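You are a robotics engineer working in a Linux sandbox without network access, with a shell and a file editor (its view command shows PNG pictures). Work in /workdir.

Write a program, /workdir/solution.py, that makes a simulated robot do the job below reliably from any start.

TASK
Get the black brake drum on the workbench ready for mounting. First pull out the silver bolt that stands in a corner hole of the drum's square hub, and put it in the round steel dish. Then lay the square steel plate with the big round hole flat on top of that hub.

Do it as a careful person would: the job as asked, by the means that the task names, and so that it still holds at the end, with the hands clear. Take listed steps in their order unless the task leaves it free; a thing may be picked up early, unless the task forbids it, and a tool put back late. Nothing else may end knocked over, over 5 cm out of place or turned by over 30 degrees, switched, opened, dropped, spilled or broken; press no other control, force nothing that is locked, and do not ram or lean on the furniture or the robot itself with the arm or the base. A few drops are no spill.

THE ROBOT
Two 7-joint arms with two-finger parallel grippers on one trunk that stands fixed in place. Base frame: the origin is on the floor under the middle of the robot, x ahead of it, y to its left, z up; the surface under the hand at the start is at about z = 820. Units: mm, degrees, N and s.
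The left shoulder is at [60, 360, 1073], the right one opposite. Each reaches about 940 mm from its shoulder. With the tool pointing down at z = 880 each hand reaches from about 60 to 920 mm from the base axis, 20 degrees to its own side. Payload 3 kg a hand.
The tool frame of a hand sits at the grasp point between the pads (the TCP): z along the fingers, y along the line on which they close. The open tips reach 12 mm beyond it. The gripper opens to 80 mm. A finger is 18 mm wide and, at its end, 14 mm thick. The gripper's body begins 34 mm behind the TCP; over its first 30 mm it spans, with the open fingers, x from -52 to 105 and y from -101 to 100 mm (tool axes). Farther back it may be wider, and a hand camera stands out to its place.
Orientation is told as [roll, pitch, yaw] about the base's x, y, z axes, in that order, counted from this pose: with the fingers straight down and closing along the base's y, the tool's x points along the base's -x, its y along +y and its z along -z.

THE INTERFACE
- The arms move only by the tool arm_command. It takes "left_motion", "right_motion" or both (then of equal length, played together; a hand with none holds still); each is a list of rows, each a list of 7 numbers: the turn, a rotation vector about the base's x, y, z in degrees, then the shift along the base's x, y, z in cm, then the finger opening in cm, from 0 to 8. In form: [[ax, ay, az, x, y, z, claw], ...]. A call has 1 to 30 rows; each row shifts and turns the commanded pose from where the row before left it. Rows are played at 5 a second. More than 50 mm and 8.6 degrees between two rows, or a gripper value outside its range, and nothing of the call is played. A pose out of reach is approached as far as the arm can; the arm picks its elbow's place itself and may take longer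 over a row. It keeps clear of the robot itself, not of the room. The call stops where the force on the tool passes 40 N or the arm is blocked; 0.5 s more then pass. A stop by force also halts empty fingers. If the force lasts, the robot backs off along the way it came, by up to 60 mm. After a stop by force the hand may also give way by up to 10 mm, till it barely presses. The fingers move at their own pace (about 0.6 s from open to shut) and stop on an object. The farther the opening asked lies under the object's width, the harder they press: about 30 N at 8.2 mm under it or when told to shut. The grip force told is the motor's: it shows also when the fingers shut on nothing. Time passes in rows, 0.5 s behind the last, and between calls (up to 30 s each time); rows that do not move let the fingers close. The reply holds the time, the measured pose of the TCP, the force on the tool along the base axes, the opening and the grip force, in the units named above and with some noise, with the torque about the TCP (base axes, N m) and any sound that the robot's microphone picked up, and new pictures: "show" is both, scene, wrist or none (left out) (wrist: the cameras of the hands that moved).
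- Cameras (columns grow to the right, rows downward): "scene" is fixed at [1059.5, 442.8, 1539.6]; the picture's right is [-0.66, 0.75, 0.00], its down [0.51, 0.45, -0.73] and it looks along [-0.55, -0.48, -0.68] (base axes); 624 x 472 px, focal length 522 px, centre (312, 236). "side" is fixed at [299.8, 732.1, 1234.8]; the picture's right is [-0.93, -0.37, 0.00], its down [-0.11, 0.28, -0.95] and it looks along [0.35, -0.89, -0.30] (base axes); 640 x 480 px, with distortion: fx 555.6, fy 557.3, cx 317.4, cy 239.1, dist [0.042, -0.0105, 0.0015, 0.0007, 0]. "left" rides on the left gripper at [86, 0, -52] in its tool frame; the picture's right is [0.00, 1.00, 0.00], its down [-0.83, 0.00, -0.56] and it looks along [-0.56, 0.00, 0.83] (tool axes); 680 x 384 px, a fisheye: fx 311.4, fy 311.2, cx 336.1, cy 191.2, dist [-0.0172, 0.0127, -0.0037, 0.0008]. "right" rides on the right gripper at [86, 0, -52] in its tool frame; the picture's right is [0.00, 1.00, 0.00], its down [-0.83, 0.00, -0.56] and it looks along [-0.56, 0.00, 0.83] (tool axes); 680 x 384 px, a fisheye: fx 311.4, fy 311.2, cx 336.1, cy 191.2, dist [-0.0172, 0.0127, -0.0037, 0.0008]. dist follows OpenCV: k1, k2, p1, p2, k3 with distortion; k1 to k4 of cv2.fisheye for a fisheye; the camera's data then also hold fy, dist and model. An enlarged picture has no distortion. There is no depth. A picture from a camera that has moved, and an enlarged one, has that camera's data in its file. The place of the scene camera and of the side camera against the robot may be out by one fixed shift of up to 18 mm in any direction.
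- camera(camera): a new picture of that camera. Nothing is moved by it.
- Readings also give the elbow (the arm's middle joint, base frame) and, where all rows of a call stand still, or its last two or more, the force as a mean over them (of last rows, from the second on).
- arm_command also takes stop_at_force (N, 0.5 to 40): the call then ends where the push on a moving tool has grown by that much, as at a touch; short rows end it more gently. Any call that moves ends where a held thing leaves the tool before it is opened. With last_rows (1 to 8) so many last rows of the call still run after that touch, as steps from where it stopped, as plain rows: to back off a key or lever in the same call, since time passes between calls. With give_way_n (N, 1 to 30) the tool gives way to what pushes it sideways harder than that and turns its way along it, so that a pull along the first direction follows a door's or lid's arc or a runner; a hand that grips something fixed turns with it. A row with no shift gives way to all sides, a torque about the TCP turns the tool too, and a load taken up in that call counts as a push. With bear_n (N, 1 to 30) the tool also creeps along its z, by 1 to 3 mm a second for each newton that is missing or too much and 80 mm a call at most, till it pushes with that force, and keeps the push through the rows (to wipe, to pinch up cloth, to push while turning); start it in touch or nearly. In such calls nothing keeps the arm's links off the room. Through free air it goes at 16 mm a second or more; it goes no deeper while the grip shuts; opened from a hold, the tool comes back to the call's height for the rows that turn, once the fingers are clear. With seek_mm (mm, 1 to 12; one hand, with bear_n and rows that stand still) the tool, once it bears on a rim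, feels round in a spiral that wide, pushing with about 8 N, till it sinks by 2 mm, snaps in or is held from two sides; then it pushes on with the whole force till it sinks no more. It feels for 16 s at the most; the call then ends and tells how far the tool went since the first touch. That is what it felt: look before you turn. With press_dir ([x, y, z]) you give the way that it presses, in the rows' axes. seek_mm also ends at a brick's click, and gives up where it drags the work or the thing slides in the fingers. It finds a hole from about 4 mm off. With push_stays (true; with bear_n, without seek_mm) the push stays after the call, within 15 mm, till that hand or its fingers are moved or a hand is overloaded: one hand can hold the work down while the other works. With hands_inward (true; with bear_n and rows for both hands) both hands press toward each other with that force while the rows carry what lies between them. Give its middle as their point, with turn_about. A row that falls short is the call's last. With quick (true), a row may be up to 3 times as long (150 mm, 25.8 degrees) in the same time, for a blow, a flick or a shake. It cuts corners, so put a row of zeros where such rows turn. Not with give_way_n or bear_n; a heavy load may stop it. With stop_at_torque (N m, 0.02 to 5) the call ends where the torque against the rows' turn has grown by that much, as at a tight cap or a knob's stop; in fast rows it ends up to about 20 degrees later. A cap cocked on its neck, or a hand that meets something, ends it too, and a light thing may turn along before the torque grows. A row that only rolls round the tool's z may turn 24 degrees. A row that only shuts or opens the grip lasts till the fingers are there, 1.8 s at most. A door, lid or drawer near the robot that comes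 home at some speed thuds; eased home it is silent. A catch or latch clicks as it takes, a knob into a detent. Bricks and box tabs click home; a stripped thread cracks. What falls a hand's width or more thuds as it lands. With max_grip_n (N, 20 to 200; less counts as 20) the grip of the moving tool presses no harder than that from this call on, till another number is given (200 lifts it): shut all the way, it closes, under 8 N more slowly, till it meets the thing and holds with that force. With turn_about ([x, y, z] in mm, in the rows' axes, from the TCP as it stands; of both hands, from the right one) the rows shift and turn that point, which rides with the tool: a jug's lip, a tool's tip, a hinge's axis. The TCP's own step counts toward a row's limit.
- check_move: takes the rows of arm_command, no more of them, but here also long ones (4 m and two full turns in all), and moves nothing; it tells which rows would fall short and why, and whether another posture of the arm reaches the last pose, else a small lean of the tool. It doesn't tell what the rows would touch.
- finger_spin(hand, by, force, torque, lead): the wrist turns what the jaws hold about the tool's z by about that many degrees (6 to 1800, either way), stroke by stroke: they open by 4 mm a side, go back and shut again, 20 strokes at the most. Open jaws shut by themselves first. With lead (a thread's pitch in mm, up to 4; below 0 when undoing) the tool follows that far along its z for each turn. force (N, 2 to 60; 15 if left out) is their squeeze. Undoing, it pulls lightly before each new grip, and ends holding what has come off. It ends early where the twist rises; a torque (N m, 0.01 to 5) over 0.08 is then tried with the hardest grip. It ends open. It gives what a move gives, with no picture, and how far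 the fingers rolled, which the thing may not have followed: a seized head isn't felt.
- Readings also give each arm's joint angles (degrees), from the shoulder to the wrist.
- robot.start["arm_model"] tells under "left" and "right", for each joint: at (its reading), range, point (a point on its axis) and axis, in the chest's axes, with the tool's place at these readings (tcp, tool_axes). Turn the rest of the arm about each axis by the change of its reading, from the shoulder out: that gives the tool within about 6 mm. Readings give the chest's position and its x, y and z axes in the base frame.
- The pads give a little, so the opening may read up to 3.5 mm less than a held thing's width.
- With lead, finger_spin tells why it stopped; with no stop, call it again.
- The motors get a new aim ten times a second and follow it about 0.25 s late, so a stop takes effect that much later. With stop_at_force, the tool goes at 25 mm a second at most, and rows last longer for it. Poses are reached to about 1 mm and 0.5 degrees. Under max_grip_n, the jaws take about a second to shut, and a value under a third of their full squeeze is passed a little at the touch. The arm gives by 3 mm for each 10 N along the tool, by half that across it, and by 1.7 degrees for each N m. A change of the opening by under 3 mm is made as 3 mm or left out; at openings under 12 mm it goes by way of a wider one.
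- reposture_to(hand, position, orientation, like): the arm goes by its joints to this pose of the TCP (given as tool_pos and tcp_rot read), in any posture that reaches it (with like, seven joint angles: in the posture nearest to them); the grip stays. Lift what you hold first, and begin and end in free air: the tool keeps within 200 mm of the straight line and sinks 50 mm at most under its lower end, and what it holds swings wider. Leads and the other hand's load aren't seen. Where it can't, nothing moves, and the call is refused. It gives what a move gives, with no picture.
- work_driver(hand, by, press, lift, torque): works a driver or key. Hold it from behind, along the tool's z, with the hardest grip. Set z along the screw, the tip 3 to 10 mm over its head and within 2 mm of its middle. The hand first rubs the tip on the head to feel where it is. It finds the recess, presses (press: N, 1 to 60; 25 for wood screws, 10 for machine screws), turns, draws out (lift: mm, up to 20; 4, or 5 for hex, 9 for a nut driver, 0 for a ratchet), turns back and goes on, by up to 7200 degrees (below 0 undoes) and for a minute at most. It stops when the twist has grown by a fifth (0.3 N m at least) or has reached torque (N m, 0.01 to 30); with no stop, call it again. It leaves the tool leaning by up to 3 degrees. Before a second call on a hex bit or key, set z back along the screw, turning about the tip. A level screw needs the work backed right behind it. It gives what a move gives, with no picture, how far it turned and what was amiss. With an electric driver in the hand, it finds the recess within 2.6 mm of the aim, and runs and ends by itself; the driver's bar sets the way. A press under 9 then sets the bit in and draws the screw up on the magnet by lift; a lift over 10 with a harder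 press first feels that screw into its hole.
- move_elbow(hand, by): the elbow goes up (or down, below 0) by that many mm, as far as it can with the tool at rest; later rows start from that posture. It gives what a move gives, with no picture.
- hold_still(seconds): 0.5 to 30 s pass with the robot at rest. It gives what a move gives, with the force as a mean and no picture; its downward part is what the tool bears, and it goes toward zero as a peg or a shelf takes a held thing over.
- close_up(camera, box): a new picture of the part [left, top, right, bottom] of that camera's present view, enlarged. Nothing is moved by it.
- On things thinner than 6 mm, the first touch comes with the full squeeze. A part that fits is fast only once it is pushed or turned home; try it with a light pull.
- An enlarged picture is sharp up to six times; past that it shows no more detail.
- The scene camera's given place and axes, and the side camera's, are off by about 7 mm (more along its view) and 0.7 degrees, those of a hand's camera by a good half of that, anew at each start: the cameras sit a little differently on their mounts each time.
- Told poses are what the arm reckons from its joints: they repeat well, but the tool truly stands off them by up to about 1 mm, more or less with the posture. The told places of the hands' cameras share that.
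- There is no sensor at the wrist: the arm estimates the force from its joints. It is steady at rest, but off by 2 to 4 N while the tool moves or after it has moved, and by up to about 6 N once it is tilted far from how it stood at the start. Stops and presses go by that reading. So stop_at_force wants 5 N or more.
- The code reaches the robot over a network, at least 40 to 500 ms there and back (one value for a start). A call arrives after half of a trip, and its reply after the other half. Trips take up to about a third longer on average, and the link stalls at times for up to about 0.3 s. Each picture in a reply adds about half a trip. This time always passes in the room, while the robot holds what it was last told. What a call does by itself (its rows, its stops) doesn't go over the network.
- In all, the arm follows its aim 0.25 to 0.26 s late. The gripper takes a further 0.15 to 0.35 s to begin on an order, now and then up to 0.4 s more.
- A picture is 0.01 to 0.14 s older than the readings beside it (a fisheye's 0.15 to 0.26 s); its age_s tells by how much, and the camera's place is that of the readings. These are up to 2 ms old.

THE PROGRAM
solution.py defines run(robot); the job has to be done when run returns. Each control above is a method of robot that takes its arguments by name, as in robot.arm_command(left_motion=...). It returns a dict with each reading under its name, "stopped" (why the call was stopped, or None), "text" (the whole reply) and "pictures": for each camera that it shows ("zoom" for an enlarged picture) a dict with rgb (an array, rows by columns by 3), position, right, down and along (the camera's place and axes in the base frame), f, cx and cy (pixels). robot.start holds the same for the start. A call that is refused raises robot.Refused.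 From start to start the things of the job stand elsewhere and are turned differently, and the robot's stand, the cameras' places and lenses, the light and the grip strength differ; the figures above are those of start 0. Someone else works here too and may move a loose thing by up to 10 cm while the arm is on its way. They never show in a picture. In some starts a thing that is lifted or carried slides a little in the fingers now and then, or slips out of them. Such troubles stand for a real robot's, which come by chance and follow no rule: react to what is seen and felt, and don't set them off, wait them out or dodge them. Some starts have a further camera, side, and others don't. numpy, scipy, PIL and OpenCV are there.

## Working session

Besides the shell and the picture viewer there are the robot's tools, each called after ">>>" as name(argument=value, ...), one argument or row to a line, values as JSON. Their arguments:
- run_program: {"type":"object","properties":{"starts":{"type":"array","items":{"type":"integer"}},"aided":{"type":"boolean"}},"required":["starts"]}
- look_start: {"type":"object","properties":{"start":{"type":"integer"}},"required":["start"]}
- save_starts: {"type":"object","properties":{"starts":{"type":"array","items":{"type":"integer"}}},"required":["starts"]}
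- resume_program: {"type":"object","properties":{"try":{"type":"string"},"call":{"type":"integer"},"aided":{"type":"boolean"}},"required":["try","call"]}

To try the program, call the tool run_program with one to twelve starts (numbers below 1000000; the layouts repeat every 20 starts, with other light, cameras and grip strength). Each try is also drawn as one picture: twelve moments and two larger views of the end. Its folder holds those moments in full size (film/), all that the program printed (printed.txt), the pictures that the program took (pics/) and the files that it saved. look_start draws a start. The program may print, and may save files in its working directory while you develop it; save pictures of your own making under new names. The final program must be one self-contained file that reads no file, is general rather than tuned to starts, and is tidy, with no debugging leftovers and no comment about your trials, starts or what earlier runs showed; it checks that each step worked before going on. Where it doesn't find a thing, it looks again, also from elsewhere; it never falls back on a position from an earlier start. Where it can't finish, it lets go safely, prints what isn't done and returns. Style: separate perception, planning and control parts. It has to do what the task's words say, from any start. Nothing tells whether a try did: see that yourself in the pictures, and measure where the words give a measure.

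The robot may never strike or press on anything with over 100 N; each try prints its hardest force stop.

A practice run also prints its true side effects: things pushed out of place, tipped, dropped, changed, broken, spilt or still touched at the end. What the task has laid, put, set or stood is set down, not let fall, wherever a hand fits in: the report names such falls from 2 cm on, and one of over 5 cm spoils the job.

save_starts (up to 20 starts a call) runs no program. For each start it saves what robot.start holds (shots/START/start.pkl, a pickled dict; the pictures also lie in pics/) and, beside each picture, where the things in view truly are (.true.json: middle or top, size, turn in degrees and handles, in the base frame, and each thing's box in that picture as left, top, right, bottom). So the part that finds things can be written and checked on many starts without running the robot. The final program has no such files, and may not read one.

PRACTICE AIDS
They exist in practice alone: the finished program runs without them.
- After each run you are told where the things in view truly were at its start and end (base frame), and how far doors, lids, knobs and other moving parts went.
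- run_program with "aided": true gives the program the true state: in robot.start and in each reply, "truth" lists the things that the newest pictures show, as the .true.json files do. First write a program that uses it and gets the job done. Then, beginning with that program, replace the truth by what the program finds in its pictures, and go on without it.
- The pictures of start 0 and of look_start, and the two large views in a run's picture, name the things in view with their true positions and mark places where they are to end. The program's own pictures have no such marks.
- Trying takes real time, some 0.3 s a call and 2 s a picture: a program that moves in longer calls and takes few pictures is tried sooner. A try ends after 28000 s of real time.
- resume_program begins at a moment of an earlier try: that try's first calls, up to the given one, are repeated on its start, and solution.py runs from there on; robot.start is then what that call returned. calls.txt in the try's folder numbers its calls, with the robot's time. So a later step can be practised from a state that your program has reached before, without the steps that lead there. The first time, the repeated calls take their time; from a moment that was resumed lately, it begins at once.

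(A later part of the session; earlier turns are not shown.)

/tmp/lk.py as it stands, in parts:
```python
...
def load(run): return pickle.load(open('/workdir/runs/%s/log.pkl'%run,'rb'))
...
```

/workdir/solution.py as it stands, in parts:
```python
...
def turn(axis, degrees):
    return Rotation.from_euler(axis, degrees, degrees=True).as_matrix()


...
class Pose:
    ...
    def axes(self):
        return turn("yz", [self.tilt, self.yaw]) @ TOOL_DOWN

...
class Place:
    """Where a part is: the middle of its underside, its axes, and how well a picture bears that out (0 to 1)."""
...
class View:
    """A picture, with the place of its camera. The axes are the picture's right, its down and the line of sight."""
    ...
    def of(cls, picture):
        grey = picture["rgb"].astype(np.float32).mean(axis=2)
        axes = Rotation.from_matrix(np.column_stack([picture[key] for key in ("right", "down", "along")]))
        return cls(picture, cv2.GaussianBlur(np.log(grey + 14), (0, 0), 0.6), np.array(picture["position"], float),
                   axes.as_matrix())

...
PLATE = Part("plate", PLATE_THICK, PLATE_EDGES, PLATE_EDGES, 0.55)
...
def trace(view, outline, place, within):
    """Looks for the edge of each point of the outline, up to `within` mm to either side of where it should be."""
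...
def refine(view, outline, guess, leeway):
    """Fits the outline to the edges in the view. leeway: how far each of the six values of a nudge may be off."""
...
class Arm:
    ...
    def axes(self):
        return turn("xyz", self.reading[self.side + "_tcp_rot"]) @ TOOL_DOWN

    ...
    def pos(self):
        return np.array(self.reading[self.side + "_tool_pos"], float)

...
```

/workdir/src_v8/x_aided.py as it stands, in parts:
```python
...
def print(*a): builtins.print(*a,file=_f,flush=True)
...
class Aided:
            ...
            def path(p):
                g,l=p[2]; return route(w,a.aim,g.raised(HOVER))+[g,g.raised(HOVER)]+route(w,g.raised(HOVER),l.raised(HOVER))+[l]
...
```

```bash
cd /workdir; cat src/a_head.py; sed -n 1,110p src/b1_see.py; cat runs/062_start141/pics/198_right.json
```

```text
"""Get the brake drum ready: move the silver bolt from its hub to the dish, then lay the plate on the hub.

The plate is wider than the jaws open, so it is carried by spreading both fingers inside its big hole.
Parts of this file: geometry, perception, planning, control, and the job that ties them together.
Lengths are in mm, angles in degrees and forces in N; places are in the base frame.
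"""
import itertools
from dataclasses import dataclass, field, replace
from functools import cached_property, lru_cache

import cv2
import numpy as np
from scipy import fft, ndimage
from scipy.linalg import block_diag
from scipy.optimize import least_squares
from scipy.spatial.transform import Rotation

# ======================================================================================
# Geometry
# ======================================================================================

BENCH_Z = 820.0                     # nominal; the hand feels for each surface that it works on

# Sizes of the parts. Heights count from the surface that a part stands on.
CORNER_HOLES = np.array([[32.0, 36.0], [-32.0, 36.0], [-32.0, -36.0], [32.0, -36.0]])
DRUM_RADIUS, DRUM_UNDERSIDE, DRUM_RIM, DRUM_FACE, DRUM_FITTINGS = 124.3, 32.0, 94.5, 98.0, 120.0
HUB_HALF, HUB_TOP = (45.3, 49.3), 122.0
BOSS_RADIUS, BOSS_TOP = 22.4, 137.0
BOLT_TOP, BOLT_LENGTH, BOLT_HEAD, FLANGE_RADIUS = 140.0, 41.0, 9.0, 10.5
BOLT_RINGS = np.array([(along, 4.8) for along in np.linspace(-20.5, 9.0, 11)]     # from its middle, and radius
                      + [(9.5, FLANGE_RADIUS), (11.3, FLANGE_RADIUS)] + [(along, 8.2) for along in (14.5, 17.5, 20.5)])
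PLATE_HALF, PLATE_THICK, PLATE_RADIUS, BORE_RADIUS = (52.0, 56.0), 10.0, 72.0, 23.5
DISH_RADIUS, DISH_RIM, DISH_FLOOR_RADIUS, DISH_FLOOR = 73.0, 42.0, 61.0, 14.0
CLUTTER_TOP = 55.0                  # small things that lie about on the bench

# The hand, in its tool frame.
TIP_LENGTH, FINGER_HALF_WIDTH = 12.0, 9.0
FINGER_PROFILE = ((TIP_LENGTH, 14), (-4, 14), (-9, 18), (-15, 23), (-21, 27))        # z, and the thickness there
TOOL_DOWN = np.diag([-1.0, 1.0, -1.0])
UP = np.array([0.0, 0.0, 1.0])
SIDES = ("left", "right")


class Trouble(Exception):
    """A step did not work; the text says what was noticed."""


def turn(axis, degrees):
    return Rotation.from_euler(axis, degrees, degrees=True).as_matrix()


def heading(degrees):
    return np.array([np.cos(np.radians(degrees)), np.sin(np.radians(degrees)), 0.0])


def bearing(vector):
    return float(np.degrees(np.arctan2(vector[1], vector[0])))


def wrap(angle, period=360.0):
    return (angle + period / 2) % period - period / 2


def span(a, b):
    """Level distance between two points, or between rows of points."""
    return np.linalg.norm(np.asarray(a)[..., :2] - np.asarray(b)[..., :2], axis=-1)


def box_points(xs, ys, zs):
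    return np.array(list(itertools.product(xs, ys, zs)), float)


def bolt_drop(lean):
    """How far the lowest point of the bolt lies under its middle, when it leans that much from upright."""
    return float((BOLT_RINGS @ (-np.cos(np.radians(lean)), np.sin(np.radians(lean)))).max())


@dataclass(frozen=True)
class Pose:
    """A pose of the tool. It leans only about the line on which the fingers close, so the pads stay upright.

    The yaw is not wrapped, which keeps track of the wrist's winding. A positive tilt raises the camera.
    """
    pos: np.ndarray
    yaw: float
    tilt: float = 0.0

    @cached_property
    def axes(self):
        return turn("yz", [self.tilt, self.yaw]) @ TOOL_DOWN

    @property
    def tip_drop(self):
        """How far the lowest corner of the finger tips lies under the TCP."""
        tilt = np.radians(self.tilt)
        return TIP_LENGTH * np.cos(tilt) + FINGER_HALF_WIDTH * abs(np.sin(tilt))

    def to_base(self, points):
        return self.pos + np.asarray(points) @ self.axes.T

    def shifted(self, shift):
        return replace(self, pos=self.pos + shift)

    def raised(self, height):
        return self.shifted(UP * height)

    def at_height(self, z):
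        return self.raised(z - self.pos[2])

    def swung(self, centre, degrees):
        """This pose turned about the upright line through a point."""
        return Pose(centre + turn("z", degrees) @ (self.pos - centre), self.yaw + degrees, self.tilt)

    def towards(self, other, share):
        return Pose(self.pos + (other.pos - self.pos) * share, self.yaw + (other.yaw - self.yaw) * share,
                    self.tilt + (other.tilt - self.tilt) * share)


@dataclass(frozen=True)
class Place:
    """Where a part is: the middle of its underside, its axes, and how well a picture bears that out (0 to 1)."""
    pos: np.ndarray
    axes: np.ndarray = field(default_factory=lambda: np.eye(3))
    score: float = 0.0

    @property
    def yaw(self):
        return bearing(self.axes[:, 0])

    @property
    def lean(self):
        return float(np.degrees(np.arccos(np.clip(self.axes[2, 2], -1, 1))))

    def to_base(self, points):
        return self.pos + np.asarray(points) @ self.axes.T

    def to_own(self, points):
        return (np.asarray(points) - self.pos) @ self.axes

    def above(self, height):
        return self.to_base(UP * height)

    def turned(self, degrees):
        return replace(self, axes=turn("z", degrees) @ self.axes)

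    def laid_at(self, z):
        """This place, brought upright onto a surface at that height."""
        return Place(np.append(self.pos[:2], z), turn("z", self.yaw), self.score)

    def seen_from(self, frame):
        """This place in the frame of a tool pose or of another place."""
        return replace(self, pos=(self.pos - frame.pos) @ frame.axes, axes=frame.axes.T @ self.axes)

    def carried_by(self, frame):
        """The reverse of seen_from."""
        return replace(self, pos=frame.to_base(self.pos), axes=frame.axes @ self.axes)


# ======================================================================================
# Perception
# ======================================================================================

@dataclass(frozen=True)
class View:
    """A picture, with the place of its camera. The axes are the picture's right, its down and the line of sight."""
    picture: dict
    tone: np.ndarray
    pos: np.ndarray
    axes: np.ndarray

    @classmethod
    def of(cls, picture):
        grey = picture["rgb"].astype(np.float32).mean(axis=2)
        axes = Rotation.from_matrix(np.column_stack([picture[key] for key in ("right", "down", "along")]))
        return cls(picture, cv2.GaussianBlur(np.log(grey + 14), (0, 0), 0.6), np.array(picture["position"], float),
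                   axes.as_matrix())

    def remounted(self, mount):
        """The view with its camera shifted and turned in its own frame; mount holds the shift and the turn."""
        spin = Rotation.from_rotvec(mount[3:], degrees=True).as_matrix()
        return replace(self, pos=self.pos + self.axes @ mount[:3], axes=self.axes @ spin)

    def without(self, points):
        """The view with the region blanked out that the points enclose: what a held thing hides."""
        tone = self.tone.copy()
        cv2.fillConvexPoly(tone, cv2.convexHull(np.rint(self.project(points)).astype(np.int32)), np.nan)
        return replace(self, tone=tone)

    def project(self, points):
        x, y, z = np.moveaxis((np.asarray(points) - self.pos) @ self.axes, -1, 0)
        lens = self.picture
        if lens.get("model") == "fisheye":
            radius = np.hypot(x, y) + 1e-9
            angle = np.arctan2(radius, z)
            scale = angle * np.polyval([*lens["dist"][::-1], 1], np.minimum(angle, 1.5) ** 2) / radius
            u, v = x * scale, y * scale
        else:
            u, v = (np.clip(part / np.maximum(z, 1e-3), -2, 2) for part in (x, y))
            if "dist" in lens:
                k1, k2, p1, p2, k3 = lens["dist"]
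                r2 = u * u + v * v
                scale = np.polyval([k3, k2, k1, 1], r2)
                u, v = (u * scale + 2 * p1 * u * v + p2 * (r2 + 2 * u * u),
                        v * scale + 2 * p2 * u * v + p1 * (r2 + 2 * v * v))
        return np.stack([lens["cx"] + lens["f"] * u, lens["cy"] + lens.get("fy", lens["f"]) * v], axis=-1)

    def sample(self, points, image=None):
        """The tones (or the values of another image) at a grid of points; NaN outside the picture."""
        pixels = self.project(points).astype(np.float32)
        return cv2.remap(self.tone if image is None else image, pixels[..., 0], pixels[..., 1], cv2.INTER_LINEAR,
                         borderValue=(np.nan,) * 3)


@dataclass(frozen=True)
class Outline:
    """Points on level edges of a part, in its own frame. Where `signed`, the normal points from dark to bright."""
    points: np.ndarray
    normals: np.ndarray
    signed: np.ndarray
    weights: np.ndarray

    def __add__(self, other):
        return Outline(*(np.concatenate(pair) for pair in zip(vars(self).values(), vars(other).values())))

    def __getitem__(self, chosen):
        return Outline(*(values[chosen] for values in vars(self).values()))


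def edge(points, normals, height, inside, weight):
    """A closed edge with outward normals. inside: 1 if it is brighter there, -1 if darker, 0 if either may be."""
    count = len(points)
    return Outline(np.column_stack([points, np.full(count, height)]),
                   np.column_stack([normals, np.zeros(count)]) * (-inside or 1),
                   np.full(count, bool(inside)), np.full(count, weight / count))


def circle(radius, height, inside=0, weight=1.0, centre=(0, 0)):
    angles = np.linspace(0, 2 * np.pi, int(np.clip(radius * 1.6, 14, 90)), endpoint=False)
    normals = np.column_stack([np.cos(angles), np.sin(angles)])
    return edge(centre + radius * normals, normals, height, inside, weight)


def square(half, height, inside, weight, corner):
    points, normals = [], []
    for sx, sy in itertools.product((1, -1), repeat=2):
        x, y = half[0] - corner, half[1] - corner
        bend = [(np.cos(a), np.sin(a)) for a in np.radians((20, 45, 70))]
        way = [(1, 0)] * 8 + bend + [(0, 1)] * 8
        steps = (np.arange(8) + 0.5) / 8
        core = [(x, y * s) for s in steps] + [(x, y)] * 3 + [(x * s, y) for s in steps]
        points.append((np.array(core) + corner * np.array(way)) * (sx, sy))
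        normals.append(np.array(way) * (sx, sy))
    return edge(np.vstack(points), np.vstack(normals), height, inside, weight)


def corner_holes(radius, height, weight):
    holes = [circle(radius, height, -1, weight / 4, centre) for centre in CORNER_HOLES]
    return sum(holes[1:], holes[0])


@dataclass(frozen=True)
class Part:
    """How a part looks from close by and from afar, and the score that it reaches at least from afar."""
    name: str
    top: float
    outline: Outline
    rough_outline: Outline
    rough_score: float
{"position": [818.1, -425.5, 998.8], "right": [-0.857, -0.5154, -0.0007], "down": [-0.339, 0.5627, 0.754], "along": [-0.3882, 0.6464, -0.6568], "f": 311.4, "cx": 336.1, "cy": 191.2, "fy": 311.2, "dist": [-0.0172, 0.0127, -0.0037, 0.0008], "model": "fisheye", "age_s": 0.233}
```

```bash
cd /workdir; cat > /tmp/hp.py <<'E'
import sys, json, numpy as np
sys.path.insert(0,'/workdir')
import solution as S
from PIL import Image
def pic(path):
    j=json.load(open(path+'.json')); j['rgb']=np.array(Image.open(path+'.png').convert('RGB')); return j
def tool(p):
    v=S.View.of(p)
    C=np.array([[0,1,0],[-0.83,0,-0.56],[-0.56,0,0.83]]).T
    C=S.Rotation.from_matrix(C).as_matrix()
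    A=v.axes@C.T
    return v.pos-A@np.array([86,0,-52.]),A
if __name__=='__main__':
  for f in sys.argv[2:]:
    p=pic('/workdir/runs/%s/pics/%s'%(sys.argv[1],f)); v=S.View.of(p); t,A=tool(p)
    tilt=np.degrees(np.arcsin(A[2,0]))
    best=[]
    for lean in range(-24,25,4):
      for yaw in range(0,180,6):
        ax=S.Rotation.from_rotvec(A[:,1]*lean,degrees=True).as_matrix()@S.turn('z',yaw)
        for dz in (-10,):
            g=S.Place(t+A[:,2]*6+ax[:,2]*(-5),ax)
            m=S.trace(v,S.PLATE.outline,g,4.0); best.append((m.outline.weights.sum(),lean,yaw,g))
    best.sort(key=lambda b:-b[0])
    res=[S.refine(v,S.PLATE.outline,b[3],np.array([10,10,5,6,6,10]))[0] for b in best[:25]]
    r=max(res,key=lambda r:r.score)
    n=r.axes[:,2]; ln=np.degrees(np.arcsin(n@np.cross(A[:,1],S.UP)))
    print(f,'tcp',t.round(),'tilt %.1f'%tilt,'plate',r.pos.round(1),'score %.2f lean %.1f (about closing %.1f) yaw %.1f'%(r.score,r.lean,ln,r.yaw),'in tool',((r.pos-t)@A).round(1))
E
python3 /tmp/hp.py 062_start141 183_right 187_right 193_right 198_right 237_right 242_right 247_right 252_right 290_right 294_right 300_right 306_right; grep -n "def hub_layings" -A22 solution.py; grep -n "def mounts" -A25 solution.py; grep -n "def spread_depth" -A8 solution.py
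```

```text
183_right tcp [694. 170. 834.] tilt -14.9 plate [695.4 172.  821.5] score 0.86 lean 0.1 (about closing 0.1) yaw 122.0 in tool [ 0.8 -0.9 12.4]
187_right tcp [696. 172. 887.] tilt -15.3 plate [693.9 169.1 877.6] score 0.62 lean 19.8 (about closing 19.8) yaw 149.5 in tool [5.2 1.6 8.5]
193_right tcp [ 768. -342.  991.] tilt -15.5 plate [ 770.  -344.   981.1] score 0.75 lean 19.9 (about closing 19.9) yaw 34.1 in tool [ 5.  -0.5  8.8]
198_right tcp [ 768. -343.  971.] tilt -14.9 plate [ 771.4 -342.5  960.6] score 0.64 lean 19.9 (about closing 19.9) yaw 34.4 in tool [ 3.9 -2.7  9.4]
237_right tcp [697. 169. 833.] tilt -15.2 plate [695.8 170.4 821.3] score 0.77 lean 0.0 (about closing -0.0) yaw 126.3 in tool [ 2.2  1.4 12. ]
242_right tcp [696. 169. 887.] tilt -15.1 plate [695.2 163.8 878. ] score 0.61 lean 19.9 (about closing 19.9) yaw 150.7 in tool [7.3 0.1 7.4]
247_right tcp [ 768. -344.  992.] tilt -15.2 plate [ 767.9 -342.   980.6] score 0.67 lean 20.2 (about closing 20.2) yaw 11.2 in tool [ 1.  -0.3 11.2]
252_right tcp [ 769. -342.  971.] tilt -14.9 plate [ 771.5 -341.8  960.2] score 0.72 lean 16.0 (about closing 16.0) yaw 47.8 in tool [ 3.2 -2.9  9.9]
290_right tcp [693. 163. 834.] tilt -14.8 plate [694.1 165.  821.4] score 0.79 lean 0.1 (about closing -0.1) yaw 125.8 in tool [ 0.3 -0.6 12.4]
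294_right tcp [694. 163. 888.] tilt -15.2 plate [690.1 162.2 877.7] score 0.72 lean 12.3 (about closing 12.3) yaw 41.0 in tool [4.3 3.2 9.1]
300_right tcp [ 766. -344.  990.] tilt -15.2 plate [ 766.  -343.9  979.2] score 0.79 lean 16.0 (about closing 16.0) yaw 77.2 in tool [ 2.6  0.  10.3]
306_right tcp [ 767. -344.  971.] tilt -15.1 plate [ 767.5 -343.9  960. ] score 0.70 lean 16.0 (about closing 16.0) yaw 169.0 in tool [ 2.6 -0.4 10.2]
1088:def hub_layings(reach, world, held, grasp):
1089-    """(cost, pose) of the ways to hold the plate over the boss with its corner holes over those of the hub."""
1090-    twist = wrap(world.drum.yaw - held.carried_by(grasp).yaw, 180)
1091-    for extra in (-360, -180, 0, 180, 360):
1092-        pose = pose_for_plate(held, replace(grasp, yaw=grasp.yaw + twist + extra), world.drum.above(BOSS_TOP))
1093-        yield reach.strain(pose, pose.raised(OVER_BOSS)) + abs(twist + extra) / 150, pose
1094-
1095-
1096-@dataclass(frozen=True)
1097-class Transfer:
1098-    """One move of the plate: "mount" puts it on the hub; "lift", "slide" and "drag" bring it to a handier spot."""
1099-    kind: str
1100-    reach: Reach
1101-    grasp: Pose
1102-    laying: Pose
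1103-
1104-
1105-def mounts(reach, world):
1106-    """(cost, transfer) of the ways in which one arm can bring the plate straight onto the hub."""
1107-    if block_gap(world.drum.to_own(world.plate.to_base(PLATE_HULL)), DRUM_BODY).min() < 3:
1108-        return
1109-    for cost, grasp in plate_grasps(reach, world, world.plate, (0, -8, 8, -15, 15)):
1110-        for more, laying in hub_layings(reach, world, world.plate.seen_from(grasp), grasp):
1105:def mounts(reach, world):
1106-    """(cost, transfer) of the ways in which one arm can bring the plate straight onto the hub."""
1107-    if block_gap(world.drum.to_own(world.plate.to_base(PLATE_HULL)), DRUM_BODY).min() < 3:
1108-        return
1109-    for cost, grasp in plate_grasps(reach, world, world.plate, (0, -8, 8, -15, 15)):
1110-        for more, laying in hub_layings(reach, world, world.plate.seen_from(grasp), grasp):
1111-            yield cost + more, Transfer("mount", reach, grasp, laying)
1112-
1113-
1114-def relay_spots(reaches, world):
1115-    """(cost, point) of bare spots of the bench, by how well an arm can bring the plate from there onto the hub.
1116-
1117-    Of the spots out of that arm's reach, the nearer are the better.
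1118-    """
1119-    def effort(reach, point):
1120-        return min(reach.strain(Pose(point, reach.direction(point), tilt)) + abs(tilt) / 12 for tilt in (0, -8, -15))
1121-
1122-    spots = world.bench.grid[::4, ::4].reshape(-1, 3)
1123-    rooms = world.bench.room(spots)
1124-    bare = (rooms > PLATE_RADIUS + 4) & (span(spots, world.drum.pos) > DRUM_RADIUS + 115)
1125-    onto = [effort(reach, world.drum.above(BOSS_TOP + 40)) for reach in reaches]
1126-    for spot, room in zip(spots[bare], rooms[bare]):
1127-        handy = min(cost + min(2 * effort(reach, spot + 30 * UP), 5 + abs(span(spot, reach.shoulder) - 800) / 15)
1128-                    for cost, reach in zip(onto, reaches))
1129-        if span(spot, world.plate.pos) > 30 and np.isfinite(handy):
1130-            yield handy + max(0, 110 - room) / 15 + span(spot, world.plate.pos) / 300, spot
1059:def spread_depth(tilt):
1060-    """How deep the finger tips go into the plate's hole: little, so that the boss can enter it from below."""
1061-    return min(6.0 + abs(tilt) / 7, PLATE_THICK - 1)
1062-
1063-
1064-def plate_grasp(plate, yaw, tilt):
1065-    """The pose that has the finger tips in the middle of the plate's hole."""
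1066-    pose = Pose(plate.above(PLATE_THICK), yaw, tilt)
1067-    lean = np.radians(tilt)
```

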